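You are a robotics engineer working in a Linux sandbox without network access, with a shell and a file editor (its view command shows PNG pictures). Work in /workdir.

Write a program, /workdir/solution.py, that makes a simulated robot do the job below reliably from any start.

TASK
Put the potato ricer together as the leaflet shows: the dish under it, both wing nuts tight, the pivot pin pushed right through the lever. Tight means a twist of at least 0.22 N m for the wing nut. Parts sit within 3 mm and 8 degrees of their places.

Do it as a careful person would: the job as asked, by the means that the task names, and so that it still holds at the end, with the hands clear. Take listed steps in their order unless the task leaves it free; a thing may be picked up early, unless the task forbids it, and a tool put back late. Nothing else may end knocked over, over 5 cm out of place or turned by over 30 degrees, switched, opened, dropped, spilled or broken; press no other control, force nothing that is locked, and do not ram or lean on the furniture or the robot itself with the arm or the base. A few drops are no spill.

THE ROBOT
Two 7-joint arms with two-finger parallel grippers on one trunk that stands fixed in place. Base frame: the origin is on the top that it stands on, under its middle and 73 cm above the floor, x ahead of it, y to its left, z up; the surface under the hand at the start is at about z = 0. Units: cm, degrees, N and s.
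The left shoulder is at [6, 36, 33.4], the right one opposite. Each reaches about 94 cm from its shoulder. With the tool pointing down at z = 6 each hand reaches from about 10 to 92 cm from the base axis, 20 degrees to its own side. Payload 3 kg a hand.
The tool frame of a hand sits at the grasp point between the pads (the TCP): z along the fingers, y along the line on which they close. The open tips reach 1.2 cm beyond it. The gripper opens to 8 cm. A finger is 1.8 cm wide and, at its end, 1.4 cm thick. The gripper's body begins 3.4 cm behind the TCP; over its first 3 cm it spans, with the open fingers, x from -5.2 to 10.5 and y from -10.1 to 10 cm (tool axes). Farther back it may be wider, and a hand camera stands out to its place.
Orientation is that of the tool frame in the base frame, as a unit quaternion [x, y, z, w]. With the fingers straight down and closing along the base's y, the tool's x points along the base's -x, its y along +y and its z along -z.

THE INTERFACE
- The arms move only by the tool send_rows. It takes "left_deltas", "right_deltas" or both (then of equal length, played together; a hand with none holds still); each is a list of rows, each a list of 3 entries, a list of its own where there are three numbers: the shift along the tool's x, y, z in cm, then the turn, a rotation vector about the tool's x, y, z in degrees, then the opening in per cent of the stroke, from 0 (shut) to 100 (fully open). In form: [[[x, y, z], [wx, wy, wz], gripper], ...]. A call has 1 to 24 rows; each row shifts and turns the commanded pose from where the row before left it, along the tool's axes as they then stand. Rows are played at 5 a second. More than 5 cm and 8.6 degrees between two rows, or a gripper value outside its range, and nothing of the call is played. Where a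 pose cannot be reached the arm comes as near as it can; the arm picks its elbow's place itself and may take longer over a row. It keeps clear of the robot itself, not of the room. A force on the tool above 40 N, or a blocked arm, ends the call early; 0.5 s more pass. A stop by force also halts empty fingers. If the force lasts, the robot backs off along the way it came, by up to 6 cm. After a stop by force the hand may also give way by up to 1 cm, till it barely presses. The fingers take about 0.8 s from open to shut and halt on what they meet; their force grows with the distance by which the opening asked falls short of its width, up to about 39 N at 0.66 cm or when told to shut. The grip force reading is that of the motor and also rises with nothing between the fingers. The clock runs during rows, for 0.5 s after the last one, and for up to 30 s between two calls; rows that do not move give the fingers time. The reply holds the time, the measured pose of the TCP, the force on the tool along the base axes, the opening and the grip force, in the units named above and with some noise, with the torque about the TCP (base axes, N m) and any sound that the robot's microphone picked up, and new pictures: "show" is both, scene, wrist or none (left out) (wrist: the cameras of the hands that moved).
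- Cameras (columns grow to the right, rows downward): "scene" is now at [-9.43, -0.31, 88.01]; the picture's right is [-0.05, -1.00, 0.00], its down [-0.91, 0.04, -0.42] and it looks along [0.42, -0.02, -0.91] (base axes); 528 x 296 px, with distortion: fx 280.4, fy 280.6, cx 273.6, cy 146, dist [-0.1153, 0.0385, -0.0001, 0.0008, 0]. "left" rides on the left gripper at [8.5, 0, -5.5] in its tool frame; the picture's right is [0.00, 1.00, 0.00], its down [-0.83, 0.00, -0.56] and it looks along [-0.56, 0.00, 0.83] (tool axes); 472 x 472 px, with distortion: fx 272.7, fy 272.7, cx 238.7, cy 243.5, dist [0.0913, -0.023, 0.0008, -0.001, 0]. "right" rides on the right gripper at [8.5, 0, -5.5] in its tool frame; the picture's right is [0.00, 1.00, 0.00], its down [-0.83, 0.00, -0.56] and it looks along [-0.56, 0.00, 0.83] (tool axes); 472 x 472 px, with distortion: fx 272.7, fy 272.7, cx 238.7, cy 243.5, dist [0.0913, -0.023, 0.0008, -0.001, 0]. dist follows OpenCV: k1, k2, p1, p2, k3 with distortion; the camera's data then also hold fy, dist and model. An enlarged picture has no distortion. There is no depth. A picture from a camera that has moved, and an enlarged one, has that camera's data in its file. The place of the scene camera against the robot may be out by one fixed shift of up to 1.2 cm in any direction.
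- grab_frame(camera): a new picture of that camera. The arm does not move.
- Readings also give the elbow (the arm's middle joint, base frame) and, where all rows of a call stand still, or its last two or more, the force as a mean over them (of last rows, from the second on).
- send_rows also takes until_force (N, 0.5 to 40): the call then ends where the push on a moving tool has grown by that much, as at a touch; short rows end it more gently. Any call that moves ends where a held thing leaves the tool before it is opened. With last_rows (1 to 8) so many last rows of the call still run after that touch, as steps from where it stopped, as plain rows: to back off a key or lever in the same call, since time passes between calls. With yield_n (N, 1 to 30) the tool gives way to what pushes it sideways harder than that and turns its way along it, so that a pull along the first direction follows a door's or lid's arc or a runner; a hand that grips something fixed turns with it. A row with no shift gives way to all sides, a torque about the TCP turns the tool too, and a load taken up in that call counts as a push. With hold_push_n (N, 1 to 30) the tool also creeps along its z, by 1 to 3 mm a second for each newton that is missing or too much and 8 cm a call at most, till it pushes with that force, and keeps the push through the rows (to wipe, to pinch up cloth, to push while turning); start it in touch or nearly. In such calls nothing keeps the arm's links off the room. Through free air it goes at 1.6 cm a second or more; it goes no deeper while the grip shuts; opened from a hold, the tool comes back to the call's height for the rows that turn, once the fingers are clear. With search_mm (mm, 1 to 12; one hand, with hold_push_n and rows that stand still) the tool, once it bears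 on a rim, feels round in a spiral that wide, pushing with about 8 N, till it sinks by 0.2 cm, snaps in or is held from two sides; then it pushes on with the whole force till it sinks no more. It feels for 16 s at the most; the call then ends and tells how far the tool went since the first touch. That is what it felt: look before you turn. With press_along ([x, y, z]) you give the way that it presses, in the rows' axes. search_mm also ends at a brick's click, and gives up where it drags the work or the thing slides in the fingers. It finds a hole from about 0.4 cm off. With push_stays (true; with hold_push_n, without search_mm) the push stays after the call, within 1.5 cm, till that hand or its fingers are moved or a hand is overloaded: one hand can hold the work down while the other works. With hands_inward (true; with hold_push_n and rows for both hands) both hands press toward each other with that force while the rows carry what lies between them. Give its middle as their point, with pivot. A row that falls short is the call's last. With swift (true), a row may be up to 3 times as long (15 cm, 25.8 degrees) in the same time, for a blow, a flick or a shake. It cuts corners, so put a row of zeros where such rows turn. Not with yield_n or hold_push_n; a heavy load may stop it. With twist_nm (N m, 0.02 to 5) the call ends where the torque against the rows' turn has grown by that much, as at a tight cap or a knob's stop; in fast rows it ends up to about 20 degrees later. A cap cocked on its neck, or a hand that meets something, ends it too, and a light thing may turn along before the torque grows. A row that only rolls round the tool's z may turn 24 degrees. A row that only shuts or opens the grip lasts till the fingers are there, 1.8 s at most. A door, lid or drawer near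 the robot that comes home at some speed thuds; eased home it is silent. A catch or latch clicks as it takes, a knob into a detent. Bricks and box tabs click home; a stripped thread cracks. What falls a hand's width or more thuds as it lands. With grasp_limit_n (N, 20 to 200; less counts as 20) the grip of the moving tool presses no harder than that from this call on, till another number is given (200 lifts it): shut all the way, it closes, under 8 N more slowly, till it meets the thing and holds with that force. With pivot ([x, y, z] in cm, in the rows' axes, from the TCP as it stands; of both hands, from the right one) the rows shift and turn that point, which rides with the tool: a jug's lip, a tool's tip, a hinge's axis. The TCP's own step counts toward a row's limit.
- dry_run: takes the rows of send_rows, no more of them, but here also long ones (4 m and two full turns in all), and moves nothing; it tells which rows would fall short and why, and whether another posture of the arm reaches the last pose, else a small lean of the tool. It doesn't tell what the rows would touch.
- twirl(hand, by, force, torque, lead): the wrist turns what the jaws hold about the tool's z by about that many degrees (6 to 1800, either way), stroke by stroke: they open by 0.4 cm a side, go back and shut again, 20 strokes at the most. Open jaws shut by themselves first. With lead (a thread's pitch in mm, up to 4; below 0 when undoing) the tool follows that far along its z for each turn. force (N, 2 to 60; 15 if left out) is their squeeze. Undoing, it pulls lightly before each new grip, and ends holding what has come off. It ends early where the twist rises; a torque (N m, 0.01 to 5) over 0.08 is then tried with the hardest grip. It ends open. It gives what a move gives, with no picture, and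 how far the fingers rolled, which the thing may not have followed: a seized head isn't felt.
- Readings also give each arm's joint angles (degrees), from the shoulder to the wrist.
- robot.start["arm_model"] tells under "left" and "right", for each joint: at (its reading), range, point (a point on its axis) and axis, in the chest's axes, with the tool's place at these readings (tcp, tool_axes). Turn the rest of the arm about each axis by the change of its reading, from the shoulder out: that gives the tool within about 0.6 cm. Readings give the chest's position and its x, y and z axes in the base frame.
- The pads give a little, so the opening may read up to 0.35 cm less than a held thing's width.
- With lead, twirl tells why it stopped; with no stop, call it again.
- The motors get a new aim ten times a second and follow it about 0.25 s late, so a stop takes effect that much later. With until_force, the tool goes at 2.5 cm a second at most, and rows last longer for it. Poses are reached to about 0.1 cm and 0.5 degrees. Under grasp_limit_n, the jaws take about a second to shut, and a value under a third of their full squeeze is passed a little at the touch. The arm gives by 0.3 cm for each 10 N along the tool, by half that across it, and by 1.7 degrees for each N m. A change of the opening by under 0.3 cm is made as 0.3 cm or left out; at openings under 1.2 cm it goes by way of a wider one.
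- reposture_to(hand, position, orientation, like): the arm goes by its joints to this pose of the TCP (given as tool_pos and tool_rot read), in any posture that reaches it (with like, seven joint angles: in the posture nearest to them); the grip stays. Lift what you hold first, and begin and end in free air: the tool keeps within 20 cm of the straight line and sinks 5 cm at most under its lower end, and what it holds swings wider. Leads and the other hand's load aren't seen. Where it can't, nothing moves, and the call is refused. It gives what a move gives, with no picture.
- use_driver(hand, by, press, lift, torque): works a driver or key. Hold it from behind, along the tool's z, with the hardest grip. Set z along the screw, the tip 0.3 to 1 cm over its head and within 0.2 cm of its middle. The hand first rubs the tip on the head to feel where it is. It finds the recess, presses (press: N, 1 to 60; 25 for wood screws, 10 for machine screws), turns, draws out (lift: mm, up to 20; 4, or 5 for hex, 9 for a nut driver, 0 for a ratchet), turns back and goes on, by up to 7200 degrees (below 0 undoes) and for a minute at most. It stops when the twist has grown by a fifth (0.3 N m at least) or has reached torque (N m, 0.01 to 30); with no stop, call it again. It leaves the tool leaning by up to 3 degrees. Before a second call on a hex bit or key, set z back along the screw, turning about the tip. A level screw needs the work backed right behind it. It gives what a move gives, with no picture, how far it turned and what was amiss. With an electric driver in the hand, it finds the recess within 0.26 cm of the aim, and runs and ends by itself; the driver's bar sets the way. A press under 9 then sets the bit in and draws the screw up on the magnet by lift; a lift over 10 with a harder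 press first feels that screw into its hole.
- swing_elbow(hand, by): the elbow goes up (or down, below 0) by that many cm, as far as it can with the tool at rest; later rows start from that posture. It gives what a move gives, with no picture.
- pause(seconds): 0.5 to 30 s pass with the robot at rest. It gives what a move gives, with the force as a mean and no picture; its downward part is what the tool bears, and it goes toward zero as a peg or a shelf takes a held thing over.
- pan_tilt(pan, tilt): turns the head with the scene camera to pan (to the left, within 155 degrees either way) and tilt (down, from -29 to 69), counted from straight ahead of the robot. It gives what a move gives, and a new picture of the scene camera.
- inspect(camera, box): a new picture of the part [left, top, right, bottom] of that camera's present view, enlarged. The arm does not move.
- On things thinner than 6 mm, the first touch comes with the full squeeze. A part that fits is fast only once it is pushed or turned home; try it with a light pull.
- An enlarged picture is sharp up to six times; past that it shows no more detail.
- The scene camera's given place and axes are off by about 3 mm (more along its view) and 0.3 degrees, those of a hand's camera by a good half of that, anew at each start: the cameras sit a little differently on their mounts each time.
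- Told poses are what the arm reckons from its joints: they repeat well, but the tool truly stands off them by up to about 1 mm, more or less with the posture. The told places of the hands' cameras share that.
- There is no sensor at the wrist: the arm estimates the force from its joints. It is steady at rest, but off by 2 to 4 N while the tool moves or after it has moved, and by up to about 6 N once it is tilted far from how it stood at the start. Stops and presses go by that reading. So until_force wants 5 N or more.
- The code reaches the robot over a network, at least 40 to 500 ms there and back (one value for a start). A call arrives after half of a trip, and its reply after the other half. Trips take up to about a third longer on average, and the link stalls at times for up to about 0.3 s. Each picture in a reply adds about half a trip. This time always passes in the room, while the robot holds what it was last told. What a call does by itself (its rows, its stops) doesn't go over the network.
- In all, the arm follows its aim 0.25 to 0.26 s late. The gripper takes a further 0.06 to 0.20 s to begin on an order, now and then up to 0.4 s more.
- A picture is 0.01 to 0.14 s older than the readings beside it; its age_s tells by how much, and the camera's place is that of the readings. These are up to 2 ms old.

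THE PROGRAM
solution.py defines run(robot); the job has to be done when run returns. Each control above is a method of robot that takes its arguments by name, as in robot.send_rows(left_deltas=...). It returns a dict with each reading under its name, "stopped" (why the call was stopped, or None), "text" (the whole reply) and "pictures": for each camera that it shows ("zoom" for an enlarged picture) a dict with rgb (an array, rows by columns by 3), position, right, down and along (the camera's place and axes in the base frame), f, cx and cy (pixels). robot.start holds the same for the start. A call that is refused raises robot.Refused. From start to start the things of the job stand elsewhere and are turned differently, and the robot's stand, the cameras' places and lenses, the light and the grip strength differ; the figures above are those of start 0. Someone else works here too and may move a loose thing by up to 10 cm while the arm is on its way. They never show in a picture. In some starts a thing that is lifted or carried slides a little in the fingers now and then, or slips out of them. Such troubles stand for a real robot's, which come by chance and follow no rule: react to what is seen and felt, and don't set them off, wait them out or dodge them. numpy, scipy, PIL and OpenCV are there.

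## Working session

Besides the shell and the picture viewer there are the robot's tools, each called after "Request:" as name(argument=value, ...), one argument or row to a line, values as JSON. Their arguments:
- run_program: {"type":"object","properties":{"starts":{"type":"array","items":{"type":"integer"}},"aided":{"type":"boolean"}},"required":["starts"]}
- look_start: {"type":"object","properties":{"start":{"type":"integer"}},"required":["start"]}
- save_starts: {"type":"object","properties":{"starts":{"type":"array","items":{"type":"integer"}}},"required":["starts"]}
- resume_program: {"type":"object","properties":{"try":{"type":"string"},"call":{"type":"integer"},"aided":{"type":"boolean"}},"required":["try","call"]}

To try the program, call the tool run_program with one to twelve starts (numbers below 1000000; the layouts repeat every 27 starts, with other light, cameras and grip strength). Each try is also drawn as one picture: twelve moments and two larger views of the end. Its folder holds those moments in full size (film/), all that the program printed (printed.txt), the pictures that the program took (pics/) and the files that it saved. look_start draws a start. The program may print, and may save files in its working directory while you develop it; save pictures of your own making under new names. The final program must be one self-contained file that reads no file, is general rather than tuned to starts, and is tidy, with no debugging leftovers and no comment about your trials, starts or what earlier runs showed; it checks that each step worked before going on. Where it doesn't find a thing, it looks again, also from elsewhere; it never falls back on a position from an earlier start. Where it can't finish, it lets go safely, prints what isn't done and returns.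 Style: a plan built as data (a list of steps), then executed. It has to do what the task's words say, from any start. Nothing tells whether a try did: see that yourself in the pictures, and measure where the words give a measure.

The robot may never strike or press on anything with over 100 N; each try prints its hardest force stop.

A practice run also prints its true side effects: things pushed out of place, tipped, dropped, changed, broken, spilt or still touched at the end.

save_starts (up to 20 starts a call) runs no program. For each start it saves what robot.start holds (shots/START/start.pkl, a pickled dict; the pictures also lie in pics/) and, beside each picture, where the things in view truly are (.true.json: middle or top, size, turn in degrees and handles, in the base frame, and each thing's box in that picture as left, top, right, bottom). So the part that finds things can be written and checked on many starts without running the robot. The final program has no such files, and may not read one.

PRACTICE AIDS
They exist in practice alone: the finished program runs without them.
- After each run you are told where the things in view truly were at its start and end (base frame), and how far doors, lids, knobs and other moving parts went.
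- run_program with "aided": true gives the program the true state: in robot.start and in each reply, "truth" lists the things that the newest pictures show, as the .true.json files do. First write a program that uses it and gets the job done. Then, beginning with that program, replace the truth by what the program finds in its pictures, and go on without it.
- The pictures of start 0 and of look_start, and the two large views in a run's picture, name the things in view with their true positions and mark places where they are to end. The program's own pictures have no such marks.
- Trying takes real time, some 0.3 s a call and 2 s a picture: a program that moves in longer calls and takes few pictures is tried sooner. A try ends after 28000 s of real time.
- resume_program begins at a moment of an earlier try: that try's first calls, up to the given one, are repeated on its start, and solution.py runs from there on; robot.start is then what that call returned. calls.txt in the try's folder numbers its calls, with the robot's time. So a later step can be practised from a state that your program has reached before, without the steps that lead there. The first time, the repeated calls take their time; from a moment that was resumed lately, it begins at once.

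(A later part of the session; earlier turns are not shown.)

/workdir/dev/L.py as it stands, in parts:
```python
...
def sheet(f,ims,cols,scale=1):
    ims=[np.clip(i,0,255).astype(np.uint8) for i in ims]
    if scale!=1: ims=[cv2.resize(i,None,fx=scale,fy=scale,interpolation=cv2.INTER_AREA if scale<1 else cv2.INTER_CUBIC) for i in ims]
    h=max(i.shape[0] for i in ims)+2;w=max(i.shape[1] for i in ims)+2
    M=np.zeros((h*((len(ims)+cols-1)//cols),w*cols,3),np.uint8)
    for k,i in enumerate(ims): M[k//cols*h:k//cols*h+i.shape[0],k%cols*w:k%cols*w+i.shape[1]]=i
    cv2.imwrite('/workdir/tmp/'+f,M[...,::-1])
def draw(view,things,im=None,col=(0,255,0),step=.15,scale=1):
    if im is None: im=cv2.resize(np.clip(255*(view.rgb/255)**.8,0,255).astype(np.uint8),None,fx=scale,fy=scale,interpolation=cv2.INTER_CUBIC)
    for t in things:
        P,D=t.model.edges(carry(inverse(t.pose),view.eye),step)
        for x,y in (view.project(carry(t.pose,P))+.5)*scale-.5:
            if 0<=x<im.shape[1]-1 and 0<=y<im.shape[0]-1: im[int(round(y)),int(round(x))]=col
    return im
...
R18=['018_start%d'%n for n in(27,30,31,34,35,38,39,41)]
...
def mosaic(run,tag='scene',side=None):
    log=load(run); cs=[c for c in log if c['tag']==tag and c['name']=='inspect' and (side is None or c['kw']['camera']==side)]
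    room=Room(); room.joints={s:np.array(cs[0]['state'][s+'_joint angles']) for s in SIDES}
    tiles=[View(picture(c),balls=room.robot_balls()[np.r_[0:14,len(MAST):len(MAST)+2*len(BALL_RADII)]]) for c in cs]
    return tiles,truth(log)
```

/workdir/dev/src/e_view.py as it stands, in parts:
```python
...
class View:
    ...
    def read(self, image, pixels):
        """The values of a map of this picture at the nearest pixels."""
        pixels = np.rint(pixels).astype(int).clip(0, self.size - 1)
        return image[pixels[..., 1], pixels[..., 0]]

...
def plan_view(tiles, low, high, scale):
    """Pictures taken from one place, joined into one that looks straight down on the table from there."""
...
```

```bash
cd /workdir; cat dev/src/e_view.py dev/src/f_find.py dev/src/g_robot.py
```

```text
# ---------------------------------------------------------------- pictures

class View:
    """A picture, its camera, and what of the robot stands in its way."""

    def __init__(self, picture, pose=None, balls=np.zeros((0, 4)), hand=()):
        self.rgb = picture["rgb"].astype(np.float32)
        axes = np.array([picture[key] for key in ("right", "down", "along")]).T
        self.pose = frame(picture["position"], axes) if pose is None else pose
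        self.focus = np.array([picture["f"], picture.get("fy", picture["f"])])
        self.centre = np.array([picture["cx"], picture["cy"]])
        self.distortion = picture.get("dist")
        self.size = np.array(self.rgb.shape[1::-1])
        self.blank = self.rgb.max(-1) < 0
        self.balls, self.hand = balls, hand
        self.maps = {}

    @property
    def eye(self):
        return self.pose[:3, 3]

    def scale(self, point):
        """Pixels to the cm at a point."""
        return self.focus[0] / max(1.0, (point - self.eye) @ self.pose[:3, 2])

    def project(self, points):
        local = (points - self.eye) @ self.pose[:3, :3]
        slopes = local[..., :2] / np.maximum(local[..., 2:], 1e-3)
        if self.distortion is not None:
            square = np.minimum((slopes ** 2).sum(-1, keepdims=True), 2.5)
            slopes = slopes * (1 + self.distortion[0] * square + self.distortion[1] * square ** 2)
        return self.centre + self.focus * slopes

    def read(self, image, pixels):
        """The values of a map of this picture at the nearest pixels."""
        pixels = np.rint(pixels).astype(int).clip(0, self.size - 1)
        return image[pixels[..., 1], pixels[..., 0]]

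    def sample(self, pixels):
        pixels = pixels.astype(np.float32)
        return cv2.remap(self.rgb, pixels[..., 0], pixels[..., 1], cv2.INTER_LINEAR, borderMode=cv2.BORDER_REPLICATE)

    def shows(self, points, things=()):
        """Which points lie in the picture, with neither the robot nor one of the things before them."""
        pixels = self.project(points)
        seen = ((pixels >= 3) & (pixels <= self.size - 4)).all(-1) & ~self.read(self.blank, pixels)
        rays = self.eye - points
        for x, y, z, radius in self.balls:
            share = ((((x, y, z) - points) * rays).sum(-1) / (rays ** 2).sum(-1)).clip(0, 1)
            seen &= length(points + share[:, None] * rays - (x, y, z)) > radius
        seen &= ~touches(self.hand, points, rays, 0)
        for thing in things:
            seen &= ~touches(thing.model.shapes, carry(inverse(thing.pose), points), rays @ thing.pose[:3, :3], -0.02)
        return seen

    def grain(self, blur):
        """The direction of the edge at each pixel as a complex number of twice its angle, near 0 where there is none."""
        blur = max(0.8, round(2 * blur) / 2)
        if blur not in self.maps:
            width = min(2.5, 0.5 + 0.4 * blur)
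            smooth = cv2.GaussianBlur(self.rgb, (0, 0), width)
            slope = cv2.Sobel(smooth, cv2.CV_32F, 1, 0) + 1j * cv2.Sobel(smooth, cv2.CV_32F, 0, 1)
            steep = np.sqrt((np.abs(slope) ** 2).sum(-1)) + 1e-3
            ridge = (steep - 0.8 * cv2.GaussianBlur(steep, (0, 0), 3.5 * width)).clip(0) ** 2
            floor = (1.2 * np.median(steep[~self.blank][::7]) + 8 / width) ** 2
            grain = (slope ** 2).sum(-1) / steep ** 2 * ridge / (ridge + floor) * ~self.blank
            grain = cv2.GaussianBlur(grain.real, (0, 0), 0.6 * blur) + 1j * cv2.GaussianBlur(grain.imag, (0, 0), 0.6 * blur)
            self.maps[blur] = grain / np.hypot(np.abs(grain), 0.45 * width / blur)
        return self.maps[blur]

    def paint(self, name):
        """Which pixels could be of this colour."""
        if name not in self.maps:
            red, green, blue = np.moveaxis(np.log(cv2.GaussianBlur(self.rgb, (0, 0), 1) + 10), -1, 0)
            bright = np.maximum(red, blue) - np.median(np.maximum(red, blue)[~self.blank][::7])
            grey = (np.abs(red - green - 0.05) < 0.25) & (np.abs(blue - green + 0.2) < 0.28)
            self.maps.update(red=red - green > 0.5, blue=blue - red > 0.05, black=grey & (bright < -0.4),
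                             brass=(blue - green < -0.85) & (red - green < 0.5), steel=grey, white=grey & (bright > -0.1))
        return self.maps[name]

    def covered(self, things, grow):
        """The pixels taken up by things, and those within grow cm of them."""
        mask = np.zeros(self.blank.shape, np.uint8)
        for thing in things:
            width = 1 + int(2 * grow * self.scale(thing.pose[:3, 3]))
            for shape in thing.model.shapes:
                pixels = self.project(carry(thing.pose @ shape.pose, shape.edges(1e3 * Z, 0.7)[:, :3]))
                hull = cv2.convexHull(pixels.clip(-5e3, 5e3).round().astype(np.int32))
                cv2.fillConvexPoly(mask, hull, 1)
                cv2.polylines(mask, [hull], True, 1, width)
        return mask > 0


def plan_view(tiles, low, high, scale):
    """Pictures taken from one place, joined into one that looks straight down on the table from there."""
    eye = tiles[0].eye
    columns, rows = np.arange(high[1], low[1], -1 / scale), np.arange(high[0], low[0], -1 / scale)
    view = View(dict(rgb=np.zeros((len(rows), len(columns), 3)), position=eye, right=-Y, down=-X, along=-Z,
                     f=scale * eye[2], cx=(high[1] - eye[1]) * scale, cy=(high[0] - eye[0]) * scale),
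                balls=tiles[0].balls, hand=tiles[0].hand)
    weights = np.zeros(view.blank.shape, np.float32)
    for tile in tiles:
        tile_lens, own_lens = (np.array([[each.focus[0], 0, each.centre[0]], [0, each.focus[1], each.centre[1]], Z])
                               for each in (tile, view))
        warp = tile_lens @ tile.pose[:3, :3].T @ view.pose[:3, :3] @ np.linalg.inv(own_lens)
        pixels = grid(*(np.arange(size) for size in tile.blank.shape)).reshape(*tile.blank.shape, 2)
        ramp = np.minimum(pixels, np.array(tile.blank.shape) - 1 - pixels).min(-1).clip(0, 25).astype(np.float32)
        rgb, weight = (cv2.warpPerspective(image, warp, tuple(view.size), flags=cv2.INTER_LINEAR | cv2.WARP_INVERSE_MAP)
                       for image in (tile.rgb, ramp))
        shared = (weights > 0) & (weight > 0)
        if shared.sum() > 200:
            rgb *= np.median(view.rgb[shared] / weights[shared, None] / (rgb[shared] + 0.5), axis=0)
        view.rgb += weight[..., None] * rgb
        weights += weight
    view.rgb /= np.maximum(weights, 1e-6)[..., None]
    view.blank = cv2.dilate(np.uint8(weights == 0), np.ones((7, 7))) > 0
    return view


# ---------------------------------------------------------------- fitting a part to a picture

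class Outline:
    """The edges of a thing that a picture can show."""

    def __init__(self, view, thing, others=(), spacing=5):
        self.view = view
        self.scale = view.scale(carry(thing.pose, thing.model.middle))
        points, directions = thing.model.edges(carry(inverse(thing.pose), view.eye), max(0.1, spacing / self.scale))
        seen = view.shows(carry(thing.pose, points), [each for each in others if each is not thing])
        self.points, self.directions = points[seen], directions[seen]
        self.share = seen.sum() / max(1, len(seen))

    def project(self, pose):
        """Pixels, unit normals and weights of the edge points; edges that run along the view count little."""
        pixels = self.view.project(carry(pose, self.points))
        along = (self.view.project(carry(pose, self.points + 0.01 * self.directions)) - pixels) / 0.01
        return pixels, unit(along)[:, ::-1] * (1, -1), np.minimum(1, length(along) / self.scale)

    def agreement(self, pose, blur=1.0, shifts=np.zeros((1, 3))):
        """How well the picture's edges follow the outline, from 0 to 1, for each shift of the pose."""
        _, normals, weights = self.project(pose)
        pixels = self.view.project(carry(pose, self.points) + shifts[:, None])
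        found = self.view.read(self.view.grain(blur), pixels)
        return (found @ (weights * (normals[:, 0] - 1j * normals[:, 1]) ** 2)).real / max(weights.sum(), 1e-6)

    def search(self, pose, reach):
        """The best pose within a reach along the part's x, y and z and in degrees about its z."""
        arc = np.radians(length(self.points[:, :2]).max())
        reach = np.multiply(reach, (1, 1, 1, arc))
        while True:
            step = max(reach.max() / 7, 1.2 / self.scale)
            *offsets, arcs = [step * np.arange(-count, count + 1) for count in np.round(reach / step)]
            shifts = grid(*offsets) @ pose[:3, :3].T
            turned = [pose @ turn(Z, yaw) for yaw in arcs / arc]
            scores = np.array([self.agreement(each, 0.7 * step * self.scale, shifts) for each in turned])
            which, where = np.unravel_index(scores.argmax(), scores.shape)
            pose = frame(shifts[where]) @ turned[which]
            if step < max(0.08, 2.5 / self.scale):
                return pose
            reach = np.minimum(reach, 1.5 * step)

    def crossings(self, pose, stride):
        """Where the picture has edges across each edge point, in cm, and how clear they are."""
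        pixels, normals, weights = self.project(pose)
        across = np.arange(-9, 10)[:, None] * stride * self.scale * normals[:, None]
        profile = sum(self.view.sample(pixels[:, None] + across + side * normals[:, None, ::-1] * (1, -1))
                      for side in (-2, -1, 0, 1, 2)) / 5
        slope = length(profile[:, 2:] - profile[:, :-2])
        before, here, after = slope[:, :-2], slope[:, 1:-1], slope[:, 2:]
        places = np.arange(-7, 8) + ((after - before) / np.maximum(4 * here - 2 * before - 2 * after, 1e-6)).clip(-0.5, 0.5)
        floor = 3 * np.percentile(slope, 25) + 2
        clear = here ** 2 / (here ** 2 + floor ** 2) * np.sqrt(here / (here.max(1, keepdims=True) + 1e-6))
        rates = np.array([((self.view.project(carry(pose @ twist(0.01 * step), self.points)) - pixels) * normals).sum(1)
                          for step in np.eye(6)]).T / 0.01 / self.scale
        return places * stride, clear * ((here >= before) & (here > after)), weights, rates

    def refine(self, pose, expected, doubt):
        """The pose that fits best, given the standard deviations of the expected one."""
        stride = max(0.018, 0.7 / self.scale)
        prior = np.diag(1 / np.square(doubt))
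        for widths in ((5, 4, 3, 3), (3, 2.5, 2, 2, 1.6, 1.6)):
            places, clear, weights, rates = self.crossings(pose, stride)
            offset, step = untwist(inverse(expected) @ pose), np.zeros(6)
            for width in widths:
                votes = clear * np.exp(-0.5 * ((places - (rates @ step)[:, None]) / (width * stride)) ** 2)
                total = votes.sum(1) + 1e-9
                trust = weights * total / (total + 0.15) * 15 / len(weights) / (1.5 * stride) ** 2
                information = rates.T @ (trust[:, None] * rates)
                step = np.linalg.solve(information + prior,
                                       rates.T @ (trust * (votes * places).sum(1) / total) - prior @ offset)
            pose = pose @ twist(step)
        return pose



# ---------------------------------------------------------------- finding parts

ON_TABLE = np.array([1, 1, 0.15, 0.3, 0.3, 6])


def fit(view, thing, others, reach, doubt):
    """The thing's pose in a picture, and how well the picture bears it out, from 0 to 1."""
    model, trial = thing.model, Thing(thing.name, thing.pose, thing.model)
    for settle in (lambda: outline.search(trial.pose, reach), lambda: outline.refine(trial.pose, thing.pose, doubt)):
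        outline = Outline(view, trial, [each for each in others if each is not thing])
        if len(outline.points) < 8:
            return thing.pose, 0.0
        trial.pose = settle()
    points = trial.cloud()
    seen = view.shows(points, [each for each in others if each is not thing] + [trial])
    colours = [view.read(view.paint(paint), view.project(points[seen & (model.paints == paint)]))
               for paint in set(model.paints) - {"steel"} or {"steel"}]
    colour = min([each.mean() for each in colours if len(each)], default=0.5)
    return trial.pose, (outline.agreement(trial.pose, 0.8 + 0.03 * outline.scale)[0]
                        * min(1, 0.2 + 1.5 * colour) * min(1, 0.4 + outline.share))


def scan(view, name, low, high, known, count):
    """The poses on the table, within a rectangle, where the picture looks most like the top of the part."""
    model = MODELS[name]
    scale = view.scale(np.r_[np.add(low, high) / 2, 0])
    step = max(model.radius / 14, 2 / scale)
    points, directions = model.edges(1e3 * Z, 2.5 * step)
    top = ~touches(model.shapes, points + 0.1 * Z, 0 * points + 99 * Z, 0.02) & (np.abs(directions[:, 2]) < 0.9)
    points, directions = points[top], directions[top]
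    patch = model.cloud[model.paints == model.paints[0]]
    patch = patch[::1 + len(patch) // 16]
    bare = ~view.covered(known, 0.2)
    grain, painted = view.grain(0.7 * step * scale) * bare, view.paint(model.paints[0]) & bare
    detail = np.abs(view.grain(1)) * bare
    spots = grid(np.arange(low[0], high[0], step), np.arange(low[1], high[1], step), [0])
    pixels, size = view.project(spots + model.middle[2] * Z), (int(2 * model.radius * scale),) * 2
    busy, coloured = (view.read(cv2.boxFilter(np.float32(each), -1, size, normalize=False), pixels) / scale
                      for each in (detail, painted))
    spots = spots[(busy > 0.3 * len(points) * step) & (coloured > model.radius * scale / 2)]
    spots = spots[view.shows(spots + model.middle[2] * Z)]
    sweep = 360 / model.symmetry if model.symmetry else 1
    yaws = spaced(0, sweep, np.degrees(1.7 * step / model.radius))
    scores = np.zeros((len(spots), len(yaws)))
    for index, yaw in enumerate(yaws):
        edge, ahead, inside, outside = (each @ rotation(Z, yaw).T for each in (
            points, points + 0.01 * directions, patch, model.surroundings[::2]))
        likely = view.read(painted, view.project(inside + spots[:, None])).mean(1) > 0.25
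        if likely.any():
            here = spots[likely, None]
            along = unit(view.project(ahead + here.mean(0)) - view.project(edge + here.mean(0)))
            match = (view.read(grain, view.project(edge + here)) @ (along[:, 1] + 1j * along[:, 0]) ** 2).real
            scores[likely, index] = match / len(points) * (1 - view.read(detail, view.project(outside + here)).mean(1)) ** 3
    poses = []
    while len(poses) < count and scores.size and scores.max() > 0:
        where, which = np.unravel_index(scores.argmax(), scores.shape)
        poses.append(flat(*spots[where, :2], yaws[which]))
        turned = np.abs((yaws - yaws[which] + sweep / 2) % sweep - sweep / 2)
        scores[np.ix_(length(spots - spots[where]) < model.radius, (turned < 60) | (model.symmetry != 1))] = 0
    return poses, step


def isolation(view, thing, known):
    """How bare the table is round a thing, from 0 to 1."""
    band = view.covered([thing], 2) & ~view.covered([thing, *known], 0.7) & ~view.blank
    return 1 - np.abs(view.grain(1)[band]).sum() / (1 + band.sum())


def find(view, name, low, high, known, count=4):
    """Where a part may lie within a rectangle, apart from the known things: (score, pose), the best first."""
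    poses, step = scan(view, name, low, high, known, count)
    reach = (1.5 * step, 1.5 * step, 0, np.degrees(2 * step / MODELS[name].radius) * bool(MODELS[name].symmetry))
    found = [fit(view, Thing(name, pose), known, reach, ON_TABLE) for pose in poses]
    return sorted(((score * isolation(view, Thing(name, pose), known) ** 3, pose) for pose, score in found),
                  key=lambda each: -each[0])

# ---------------------------------------------------------------- the robot

class Body:
    """The link to the robot, with its latest readings."""

    def __init__(self, robot, room):
        self.robot, self.room = robot, room
        self.readings = {}
        self.note(robot.start)
        self.lenses = dict(robot.start["pictures"])

    def note(self, reply):
        self.readings.update(reply)
        self.room.joints = {side: np.array(self.readings[side + "_joint angles"]) for side in SIDES}

    def call(self, control, **arguments):
        try:
            reply = getattr(self.robot, control)(**arguments)
        except self.robot.Refused as refusal:
            raise Trouble(f"{control} was refused: {refusal}") from refusal
        self.note(reply)
        return reply

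    def zoom(self, camera, pixels):
        """An enlarged picture of the part of a camera's view that holds these pixels."""
        size = np.array(self.lenses[camera]["rgb"].shape[1::-1])
        low, high = pixels.min(0).clip(0, size), pixels.max(0).clip(0, size)
        span = size * np.clip(((high - low) / size).max(), 1 / 6, 1)
        corner = np.clip((low + high - span) / 2, 0, size - span)
        box = np.r_[corner, corner + span].round().astype(int).tolist()
        return self.call("inspect", camera=camera, box=box)["pictures"]["zoom"]


class Arm:
    """One arm with its gripper and camera."""

    def __init__(self, body, side):
        self.body, self.room, self.side = body, body.room, side
        self.opening = FULL_OPENING
        self.mount = MOUNT
        self.held, self.hold = None, None

    def reading(self, name):
        return self.body.readings[f"{self.side}_{name}"]

    @property
    def pose(self):
        return frame(self.reading("tool_pos"), Rotation.from_quat(self.reading("tool_rot")).as_matrix())

    @property
    def joints(self):
        return self.room.joints[self.side]

    @property
    def width(self):
        return self.reading("gripper_width")

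    def row(self, step=np.zeros(6)):
        return [step[:3].tolist(), step[3:].tolist(), 100 * float(self.opening) / FULL_OPENING]

    def rows(self, start, end, stride):
        size, angle = apart(start, end)
        count = max(1, int(np.ceil(max(size / stride, angle / 8))))
        poses = [between(start, end, index / count) for index in range(count + 1)]
        return [self.row(untwist(inverse(first) @ second)) for first, second in zip(poses, poses[1:])]

    def send(self, rows, **options):
        """Play rows; tells whether they were stopped."""
        for first in range(0, len(rows), 24):
            reply = self.body.call("send_rows", **{self.side + "_deltas": rows[first:first + 24]}, **options)
            if reply["stopped"]:
                break
        if self.held:
            self.held.pose = self.pose @ self.hold
        return bool(reply["stopped"])

    def attempt(self, *goals, stride=4.0, **options):
        """Go through goals in straight lines; tells whether the tool got there unhindered."""
        poses = [self.pose, *goals]
        stopped = self.send([row for leg in zip(poses, poses[1:]) for row in self.rows(*leg, stride)], **options)
        size, angle = apart(self.pose, goals[-1])
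        return not stopped and size < 0.4 and angle < 2.5

    def move(self, *goals, **options):
        if not self.attempt(*goals, **options):
            raise Trouble(f"the {self.side} hand was held up")

    def grip(self, opening, **options):
        self.opening = opening
        self.send([self.row()], **options)

    def swing(self, joints):
        """Go to a posture through free air."""
        load = carry(self.hold, self.held.model.cloud[::8]) if self.held else np.zeros((0, 3))
        if np.abs(joints - self.joints).max() < 1:
            return
        space = Space(self.room, self.side, [self.held], other_rests=False)
        for posture in space.route(self.joints, joints, load):
            pose = tool_pose(self.side, posture)
            reply = self.body.call("reposture_to", hand=self.side, position=pose[:3, 3].tolist(), like=posture.tolist(),
                                   orientation=Rotation.from_matrix(pose[:3, :3]).as_quat().tolist())
            if self.held:
                self.held.pose = self.pose @ self.hold
            if reply["stopped"] or apart(self.pose, pose)[0] > 1.5:
                raise Trouble(f"the {self.side} arm was held up")

    def look(self, points):
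        """A picture by the hand's camera, enlarged to these points."""
        wide = View(self.body.lenses[self.side], self.pose @ self.mount)
        picture = self.body.zoom(self.side, wide.project(points))
        return View(picture, wide.pose)
```

```bash
cd /workdir; cat dev/rec.py dev/d1.py dev/L.py tmp/v4.py dev/fake.py dev/build.sh
```

```text
# ==== DEV ONLY ====
import pickle, time as _time, traceback
_dbg=open('dbg.txt','w'); _print=print
def print(*a,**k):
    k.pop('file',None); _print(*a,file=_dbg,flush=True,**k)
np.set_printoptions(precision=2, suppress=True, linewidth=200)
NAMES={'ricer stand':'stand','mash dish':'dish','spacer tube':'spacer','ricer cradle':'cradle','ricing sieve':'sieve','ricer barrel':'barrel','ricer plunger':'plunger','ricer bridge':'bridge','ricer lever':'lever','pivot pin':'pin','wing nut':'nut','ricer leaflet':'leaflet'}
def true_pose(t):
    n=NAMES[t['name']]; c=t['centre']; P=flat(c[0],c[1],t['yaw'],t['foot_top_z'][0])
    return P@{'bridge':shift(0,-0.35),'pin':shift(0.1),'leaflet':turn(Z,0)@shift(0,-9.65)}.get(n,np.eye(4))
class Rec:
    def __init__(s,robot):
        s.tag=''; s.r=robot; s.start=robot.start; s.Refused=robot.Refused; s.log=[]; s.truth=[]; s.add('start',{},robot.start); s.tag=''
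    def add(s,name,kw,r):
        e={k:v for k,v in r.items() if k!='pictures'}
        e['pictures']={c:{k:(cv2.imencode('.png',v)[1] if k=='rgb' else v) for k,v in p.items()} for c,p in (r.get('pictures') or {}).items()}
        s.log.append((name,kw,e,getattr(s,'tag','')))
        for t in r.get('truth') or []:
            if t['name'] not in NAMES: continue
            same=[u for u in s.truth if u['name']==t['name']]
            if t['name'] in('spacer tube','wing nut'):
                same.sort(key=lambda u:length(np.subtract(u['centre'],t['centre'])))
                if len(same)<2 and same and length(np.subtract(same[0]['centre'],t['centre']))>1: same=[]
            if same: s.truth.remove(same[0])
            s.truth.append(t)
    def __getattr__(s,name):
        def f(**kw):
            try: r=getattr(s.r,name)(**kw)
            except s.Refused as e:
                s.log.append((name,kw,{'refused':str(e)},s.tag)); print('   #%d REFUSED'%(len(s.log)-1),name,e); raise
            s.add(name,kw,r)
            odd=[l for l in r.get('text','').split('\n') if not l.startswith(('left_','right_','chest','head pan','time','right joints','left joints','stops so far','taken','stopped in')) and l.strip() and 'of its own' not in l]
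            if r.get('stopped') or odd: print('   #%d'%(len(s.log)-1),name,(r.get('stopped') or '')[:90],'|'.join(odd)[:200])
            return r
        return f
    def save(s): pickle.dump(s.log,open('log.pkl','wb'))
def run(robot):
    rec=Rec(robot)
    try: work(rec)
    except Exception: print(traceback.format_exc()); _print(traceback.format_exc()[-300:])
    rec.save()
def sync(rec,room):
    room.things=[Thing(NAMES[t['name']],true_pose(t)) for t in rec.truth]
def work(rec):
    room=Room(); body=Body(rec,room); arms={s:Arm(body,s) for s in SIDES}
    for s,a in arms.items():
        out=(a.pose[:3,3]-SHOULDER*MIRROR[s])*(1,1,0)
        up=shift(z=40-a.pose[2,3])@a.pose
        a.move(up,frame(unit(out)*min(0,45-length(out)))@up)
    for s in sorted(SIDES,key=lambda s:abs(arms[s].pose[1,3])): arms[s].swing(REST); print(s,arms[s].joints,body.readings['time'])
    body.lenses['scene']=body.call('pan_tilt',pan=0,tilt=64)['pictures']['scene']
    wide=View(body.lenses['scene'])
    pix=wide.project(grid([-6,70],[-85,85],[0]));lo=pix.min(0).clip(0);hi=np.minimum(pix.max(0),wide.size);lo[1]=max(0,wide.project(np.array([72,0,28.]))[1])
    span=wide.size*wide.focus[0]/850
    rec.tag='scene'
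    nx,ny=np.ceil((hi-lo)/span/0.95).astype(int)
    for x in np.linspace(lo[0],hi[0]-span[0],nx):
        for y in np.linspace(lo[1],hi[1]-span[1],ny): body.zoom('scene',np.array([[x,y],[x,y]+span]))
    print('tiles',nx,ny,body.readings['time']); sync(rec,room)
    for s,a in arms.items():
        sg=MIRROR[s][1]; sp=Space(room,s); target=np.array([16,-58*sg,0.]); best=None
        for yaw in range(0,360,30):
          for az in (0,-30,30,-60,-90):
            for back in (12,20):
              eye=target+[back*np.cos(np.radians(az)),sg*back*np.sin(np.radians(az)),42]
              al=unit(target-eye); r=unit(np.cross(al,rotation(Z,yaw)@X)); T=frame(eye,np.array([r,np.cross(al,r),al]).T)@inverse(MOUNT)
              f=sp.follow([T],8,REST)
              if f and (best is None or f[0]<best[0]): best=f+(yaw,az,back)
        if not best: print('no lookout',s); continue
        print('lookout',s,best); a.swing(best[1][0]); rec.tag='lookout'
        for dx,dy in grid([-1,1],[-1,1]): body.zoom(s,np.array([[236,236],[236+dx*190,236+dy*190]])-np.array([dx,dy])*6)
        a.swing(REST); sync(rec,room)
    for t in room.things: print(t.name,t.pose[:2,3],round(yaw_of(t.pose)))
    for s,a in arms.items():
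        for t in sorted(room.things,key=lambda t:t.pose[1,3]):
            if t.name=='leaflet': continue
            d={k:length(t.pose[:2,3]-(SHOULDER*MIRROR[k])[:2]) for k in SIDES}
            if min(d,key=lambda k:abs(d[k]-52))!=s: continue
            sp=Space(room,s); h=t.model.high[2]+(4 if t.name=='stand' else 9); opts=[]
            for yaw in range(0,360,30):
                T=flat(*t.pose[:2,3],yaw,max(h,13))@DOWN; f=sp.follow([T],5,a.joints)
                if f: opts.append((f[0],yaw,f[1][0]))
            if not opts: print('no look',t.name,s); continue
            opts.sort(key=lambda o:o[0]); use=[opts[0]]+[o for o in opts if abs((o[1]-opts[0][1]+180)%360-180)>=90][:1]
            for c,yaw,q in use:
                t0=body.readings['time']
                try: a.swing(q)
                except Trouble as e: print('TROUBLE',t.name,e); continue
                rec.tag=t.name; pts=t.cloud(); a.look(np.vstack([pts+[1,1,0],pts-[1,1,0],pts+[1,-1,0],pts-[1,-1,0]]))
                print('look',s,t.name,round(c,1),yaw,q.round(),(a.joints-q).round(),round(body.readings['time']-t0,1))
        a.swing(REST)
"""offline helpers: loads the sources into this namespace"""
import glob,pickle,sys,time,os
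for _f in sorted(glob.glob('/workdir/dev/src/*.py')): exec(compile(open(_f).read(),_f,'exec'))
np.set_printoptions(precision=2, suppress=True, linewidth=200)
_r=open('/workdir/dev/rec.py').read(); exec(_r[_r.index('NAMES='):_r.index('class Rec')])
def load(run):
    log=pickle.load(open(f'/workdir/runs/{run}/log.pkl','rb')); st={}
    out=[]
    for i,(name,kw,e,tag) in enumerate(log):
        st={**st,**{k:v for k,v in e.items() if k!='pictures'}}
        out.append(dict(i=i,name=name,kw=kw,tag=tag,state=st,reply=e))
    return out
def picture(c,cam=None):
    ps=c['reply']['pictures']; p=dict(ps[cam] if cam else list(ps.values())[0]); p['rgb']=cv2.imdecode(p['rgb'],1); return p
def toolpose(c,h): return frame(c['state'][h+'_tool_pos'],Rotation.from_quat(c['state'][h+'_tool_rot']).as_matrix())
def truth(log):
    T={}
    for c in log:
        for t in c['reply'].get('truth') or []: T[(t['name'],round(t['centre'][0]/2),round(t['centre'][1]/2))]=t
    return [Thing(NAMES[t['name']],true_pose(t)) for t in T.values() if t['name'] in NAMES]
def sheet(f,ims,cols,scale=1):
    ims=[np.clip(i,0,255).astype(np.uint8) for i in ims]
    if scale!=1: ims=[cv2.resize(i,None,fx=scale,fy=scale,interpolation=cv2.INTER_AREA if scale<1 else cv2.INTER_CUBIC) for i in ims]
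    h=max(i.shape[0] for i in ims)+2;w=max(i.shape[1] for i in ims)+2
    M=np.zeros((h*((len(ims)+cols-1)//cols),w*cols,3),np.uint8)
    for k,i in enumerate(ims): M[k//cols*h:k//cols*h+i.shape[0],k%cols*w:k%cols*w+i.shape[1]]=i
    cv2.imwrite('/workdir/tmp/'+f,M[...,::-1])
def draw(view,things,im=None,col=(0,255,0),step=.15,scale=1):
    if im is None: im=cv2.resize(np.clip(255*(view.rgb/255)**.8,0,255).astype(np.uint8),None,fx=scale,fy=scale,interpolation=cv2.INTER_CUBIC)
    for t in things:
        P,D=t.model.edges(carry(inverse(t.pose),view.eye),step)
        for x,y in (view.project(carry(t.pose,P))+.5)*scale-.5:
            if 0<=x<im.shape[1]-1 and 0<=y<im.shape[0]-1: im[int(round(y)),int(round(x))]=col
    return im
def closeups(runs,name):
    out=[]
    for run in runs:
        log=load(run); T=truth(log)
        for c in log:
            if c['tag']==name and c['name']=='inspect':
                v=View(picture(c)); h=c['kw']['camera']; v.tool=toolpose(c,h); v.side=h; v.run=run
                t=min([t for t in T if t.name==name],key=lambda t:length(t.pose[:2,3]-v.tool[:2,3]))
                v.hand=[block(*b,pose=v.tool) for b in finger_boxes(8)]
                out.append((v,Thing(name,t.pose.copy()),[o for o in T if o is not t]))
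    return out
def quickfit(v,t,others,reach=.5,doubt=(1,1,.1,.1,.1,5)):
    P0=t.pose; o=Outline(v,t,others); t.pose=o.search(P0,(reach,reach,0,2 if t.model.symmetry else 0))
    o=Outline(v,t,others); t.pose=o.refine(t.pose,P0,np.array(doubt)); return o,untwist(inverse(P0)@t.pose)
R18=['018_start%d'%n for n in(27,30,31,34,35,38,39,41)]
def rect(v,P,o,a,b,ar,br,s=100,gam=.6,step=.5):
    """ortho picture of plane o+a*i+b*j (part frame P)"""
    A=np.arange(ar[0],ar[1],1/s);B=np.arange(br[1],br[0],-1/s)
    pts=np.array(o,float)+A[None,:,None]*np.array(a)+B[:,None,None]*np.array(b)
    im=(255*(v.sample(v.project(carry(P,pts)))/255).clip(0,1)**gam).astype(np.uint8).copy(); ov=im.copy()
    for x in np.arange(np.ceil(ar[0]/step)*step,ar[1],step):
        c=int(round((x-ar[0])*s)); cv2.line(ov,(c,0),(c,len(B)),(0,255,255),1); cv2.putText(im,'%g'%x,(c+2,12),0,.4,(0,0,255),1);cv2.putText(ov,'%g'%x,(c+2,12),0,.4,(0,0,255),1)
    for y in np.arange(np.ceil(br[0]/step)*step,br[1],step):
        c=int(round((br[1]-y)*s)); cv2.line(ov,(0,c),(len(A),c),(0,255,255),1); cv2.putText(im,'%g'%y,(2,c-2),0,.4,(0,0,255),1);cv2.putText(ov,'%g'%y,(2,c-2),0,.4,(0,0,255),1)
    return cv2.addWeighted(im,.7,ov,.3,0)
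def shot(run,i,name):
    log=load(run); T=truth(log); v=View(picture(log[i])); 
    ts=[t for t in T if t.name==name]; t=min(ts,key=lambda t:length(v.project(t.pose[:3,3])-236)); return v,t
def mosaic(run,tag='scene',side=None):
    log=load(run); cs=[c for c in log if c['tag']==tag and c['name']=='inspect' and (side is None or c['kw']['camera']==side)]
    room=Room(); room.joints={s:np.array(cs[0]['state'][s+'_joint angles']) for s in SIDES}
    tiles=[View(picture(c),balls=room.robot_balls()[np.r_[0:14,len(MAST):len(MAST)+2*len(BALL_RADII)]]) for c in cs]
    return tiles,truth(log)
exec(open('/workdir/dev/L.py').read())
from multiprocessing import Pool
cv2.setNumThreads(1)
ORDER='leaflet stand dish bridge cradle lever pin plunger barrel sieve spacer nut'.split()
def job(a):
    run,tag,side=a
    try: tiles,T=mosaic(run,tag,side)
    except IndexError: return {}
    sg=1 if side=='left' else -1
    lo,hi=((-3,-80),(62,80)) if tag=='scene' else ((0,min(25*sg,85*sg)),(45,max(25*sg,85*sg)))
    v=plan_view(tiles,np.subtract(lo,5),np.add(hi,(28 if tag=='scene' else 5,5)),9); known=[]; out={}
    if tag!='scene': known=[t for t in T if t.name=='leaflet']
    for n in ORDER[tag!='scene':]:
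        t0=time.time(); F=find(v,n,lo,hi,known,6 if n in('nut','spacer') else 4)
        tr=[t for t in T if t.name==n]
        def ok(P,t):
            sy=t.model.symmetry; e=length(t.pose[:2,3]-P[:2,3]); y=abs((yaw_of(P)-yaw_of(t.pose)+180/sy)%(360/sy)-180/sy) if sy else 0
            return e<3.2 if t.name in("nut","pin") else e<2.2 and y<25
        good=[]
        for t in tr:
            vis=v.shows(t.cloud()).mean(); g=[(s,P) for s,P in F if ok(P,t)]
            if g: known.append(Thing(n,g[0][1]))
            elif vis>0: known.append(t)
            if vis>.3 and lo[1]<t.pose[1,3]<hi[1] and t.pose[0,3]<hi[0]: good.append(('%.2f'%g[0][0] if g else 'MISS')+('h' if vis<.9 else ''))
        bad=[(s,P) for s,P in F if not any(ok(P,t) for t in tr)]
        out[n]=(run[-2:],good,'%.2f@%.0f,%.0f'%(bad[0][0],*bad[0][1][:2,3]) if bad else '',time.time()-t0)
    return out
if __name__=='__main__':
  for tag,side in [('scene',None),('lookout','left'),('lookout','right')][:int(sys.argv[1])]:
    R=Pool(2).map(job,[(r,tag,side) for r in R18]); print(tag,side)
    for n in ORDER:
        rs=[r[n] for r in R if n in r]
        if rs: print(n.ljust(8),'%.1fs'%np.mean([r[3] for r in rs]),' | '.join(' '.join(r[1])+' /'+r[2] for r in rs))
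"""kinematic stand-in for the robot, for planner tests"""
import pickle,json,glob,numpy as np
def load(): 
    G={}; exec(compile(open('/workdir/solution.py').read(),'solution.py','exec'),G); return G
class Refused(Exception): pass
class Fake:
    Refused=Refused
    def __init__(s,G,n):
        s.G=G; s.start=pickle.load(open(f'/workdir/shots/{n}/start.pkl','rb')); T={}
        for f in sorted(glob.glob(f'/workdir/shots/{n}/pics/*.true.json')):
            for t in json.load(open(f))['things']: T[(t['name'],tuple(t['centre']))]=t
        s.start['truth']=list(T.values()); s.q={h:np.array(s.start[h+'_joint angles']) for h in('left','right')}; s.t=0; s.w={'left':8,'right':8}
    def reply(s):
        r=dict(time=s.t,stopped=None,text='',pictures={'zoom':s.start['pictures']['left'],'scene':s.start['pictures']['scene']})
        for h,q in s.q.items():
            T=s.G['tool_pose'](h,q); r.update({h+'_tool_pos':T[:3,3].tolist(),h+'_tool_rot':s.G['Rotation'].from_matrix(T[:3,:3]).as_quat().tolist(),h+'_joint angles':q.tolist(),h+'_gripper_width':s.w[h]})
        return r
    def send_rows(s,**kw):
        for h in s.q:
            T=s.G['tool_pose'](h,s.q[h])
            for row in kw.get(h+'_deltas',[]):
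                T=T@s.G['twist'](np.r_[row[0],row[1]]); Q=s.G['postures'](h,T,s.q[h][6]+np.arange(-30,30,.25)); s.t+=.2; s.w[h]=row[2]*.08
                if len(Q): s.q[h]=Q[np.linalg.norm(Q-s.q[h],axis=1).argmin()]
        s.t+=.8; return s.reply()
    def reposture_to(s,hand,like,**kw):
        s.t+=1+np.abs(s.q[hand]-like).max()/40; s.q[hand]=np.array(like); return s.reply()
    def __getattr__(s,n): return lambda **kw:s.reply()
cd /workdir; cat dev/src/*.py "$@" > solution.py; python3 -m py_compile solution.py && wc -l solution.py
```

View /workdir/start0/pics/000_scene.png

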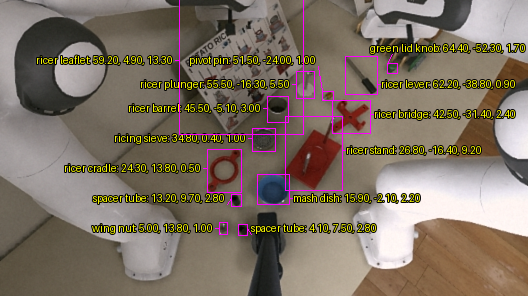

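```bash
cd /workdir; cat > tmp/m1.py <<'E'
exec(open('/workdir/dev/L.py').read())
ims=[]
for run in R18[1:3]+R18[5:6]:
    tiles,T=mosaic(run)
    v=plan_view(tiles,(-8,-85),(90,85),9); ims.append(draw(v,[t for t in T if t.name=='leaflet']))
sheet('m1.png',ims,1,.7)
E
python3 tmp/m1.py; cat dev/x_lib.py | head -80; ls runs/017_start11
```

```text
import numpy as np, pickle, time
from scipy.spatial.transform import Rotation as Rot
def Rz(a): return Rot.from_euler('z',a,degrees=True).as_matrix()
def Ry(a): return Rot.from_euler('y',a,degrees=True).as_matrix()
def Rx(a): return Rot.from_euler('x',a,degrees=True).as_matrix()
DOWN=np.diag([-1.,1,-1])
def down(yaw=0,pitch=0,roll=0): return Rz(yaw)@DOWN@Ry(pitch)@Rx(roll)
CAMP=np.array([8.5,0,-5.5]); CAMA=np.array([-0.5615,0,0.8275])
class X:
    def __init__(s,robot):
        s.r=robot; s.last=dict(robot.start); s.g={h:(0 if robot.start[h+'_finger_force']>10 else min(100,robot.start[h+'_gripper_width']/8*100)) for h in('left','right')}
        s.log=[]
    def upd(s,r):
        s.last.update({k:v for k,v in r.items() if k!='pictures'})
        if r.get('stopped'): print('STOP',r['stopped'])
        return r
    def pose(s,h):
        return np.array(s.last[h+'_tool_pos']),Rot.from_quat(s.last[h+'_tool_rot']).as_matrix()
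    def rows(s,p0,R0,p,R,g,step=4.5,turn=8):
        rv=Rot.from_matrix(R0.T@R).as_rotvec(degrees=True)
        n=max(1,int(np.ceil(max(np.linalg.norm(p-p0)/step,np.linalg.norm(rv)/turn))))
        out=[];Rc=R0
        for i in range(n):
            out.append([list(map(float,Rc.T@(p-p0)/n)),list(map(float,rv/n)),float(g)])
            Rc=Rc@Rot.from_rotvec(rv/n,degrees=True).as_matrix()
        return out
    def go(s,h,p,R=None,g=None,step=4.5,turn=8,**kw):
        p0,R0=s.pose(h); p=np.array(p,float)
        if R is None: R=R0
        if g is not None: s.g[h]=g
        rows=s.rows(p0,R0,p,R,s.g[h],step,turn)
        for i in range(0,len(rows),24):
            r=s.upd(s.r.send_rows(**{h+'_deltas':rows[i:i+24]},**kw))
            if r['stopped']: break
        p1,R1=s.pose(h)
        print('go',h,p.round(2),'err',(p1-p).round(2),round(np.degrees(Rot.from_matrix(R.T@R1).magnitude()),2),s.last[h+'_joint angles'],'F',s.last[h+'_wrist_force'],'t',s.last['time'])
        return r
    def grip(s,h,g,**kw):
        s.g[h]=g
        r=s.upd(s.r.send_rows(**{h+'_deltas':[[[0,0,0],[0,0,0],g]]},**kw))
        print('grip',h,g,r[h+'_gripper_width'],r[h+'_finger_force'])
        return r
    def view(s,h,target,dist,R):
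        cam=np.array(target)-R@CAMA*dist
        return s.go(h,cam-R@CAMP,R)
    def shot(s,cam,box=None,tag=''):
        r=s.r.grab_frame(camera=cam) if box is None else s.r.inspect(camera=cam,box=box)
        pic=list(r['pictures'].values())[0]
        s.log.append(dict(tag=tag,cam=cam,box=box,pic=pic,state={k:v for k,v in s.last.items() if k not in('pictures',)},truth=r.get('truth')))
        return pic
    def save(s): pickle.dump(s.log,open('log.pkl','wb'))
def thing(robot,name):
    return [t for t in robot.start['truth'] if name in t['name']]
calls.txt
film
film.png
pics
printed.txt
solution.py
```

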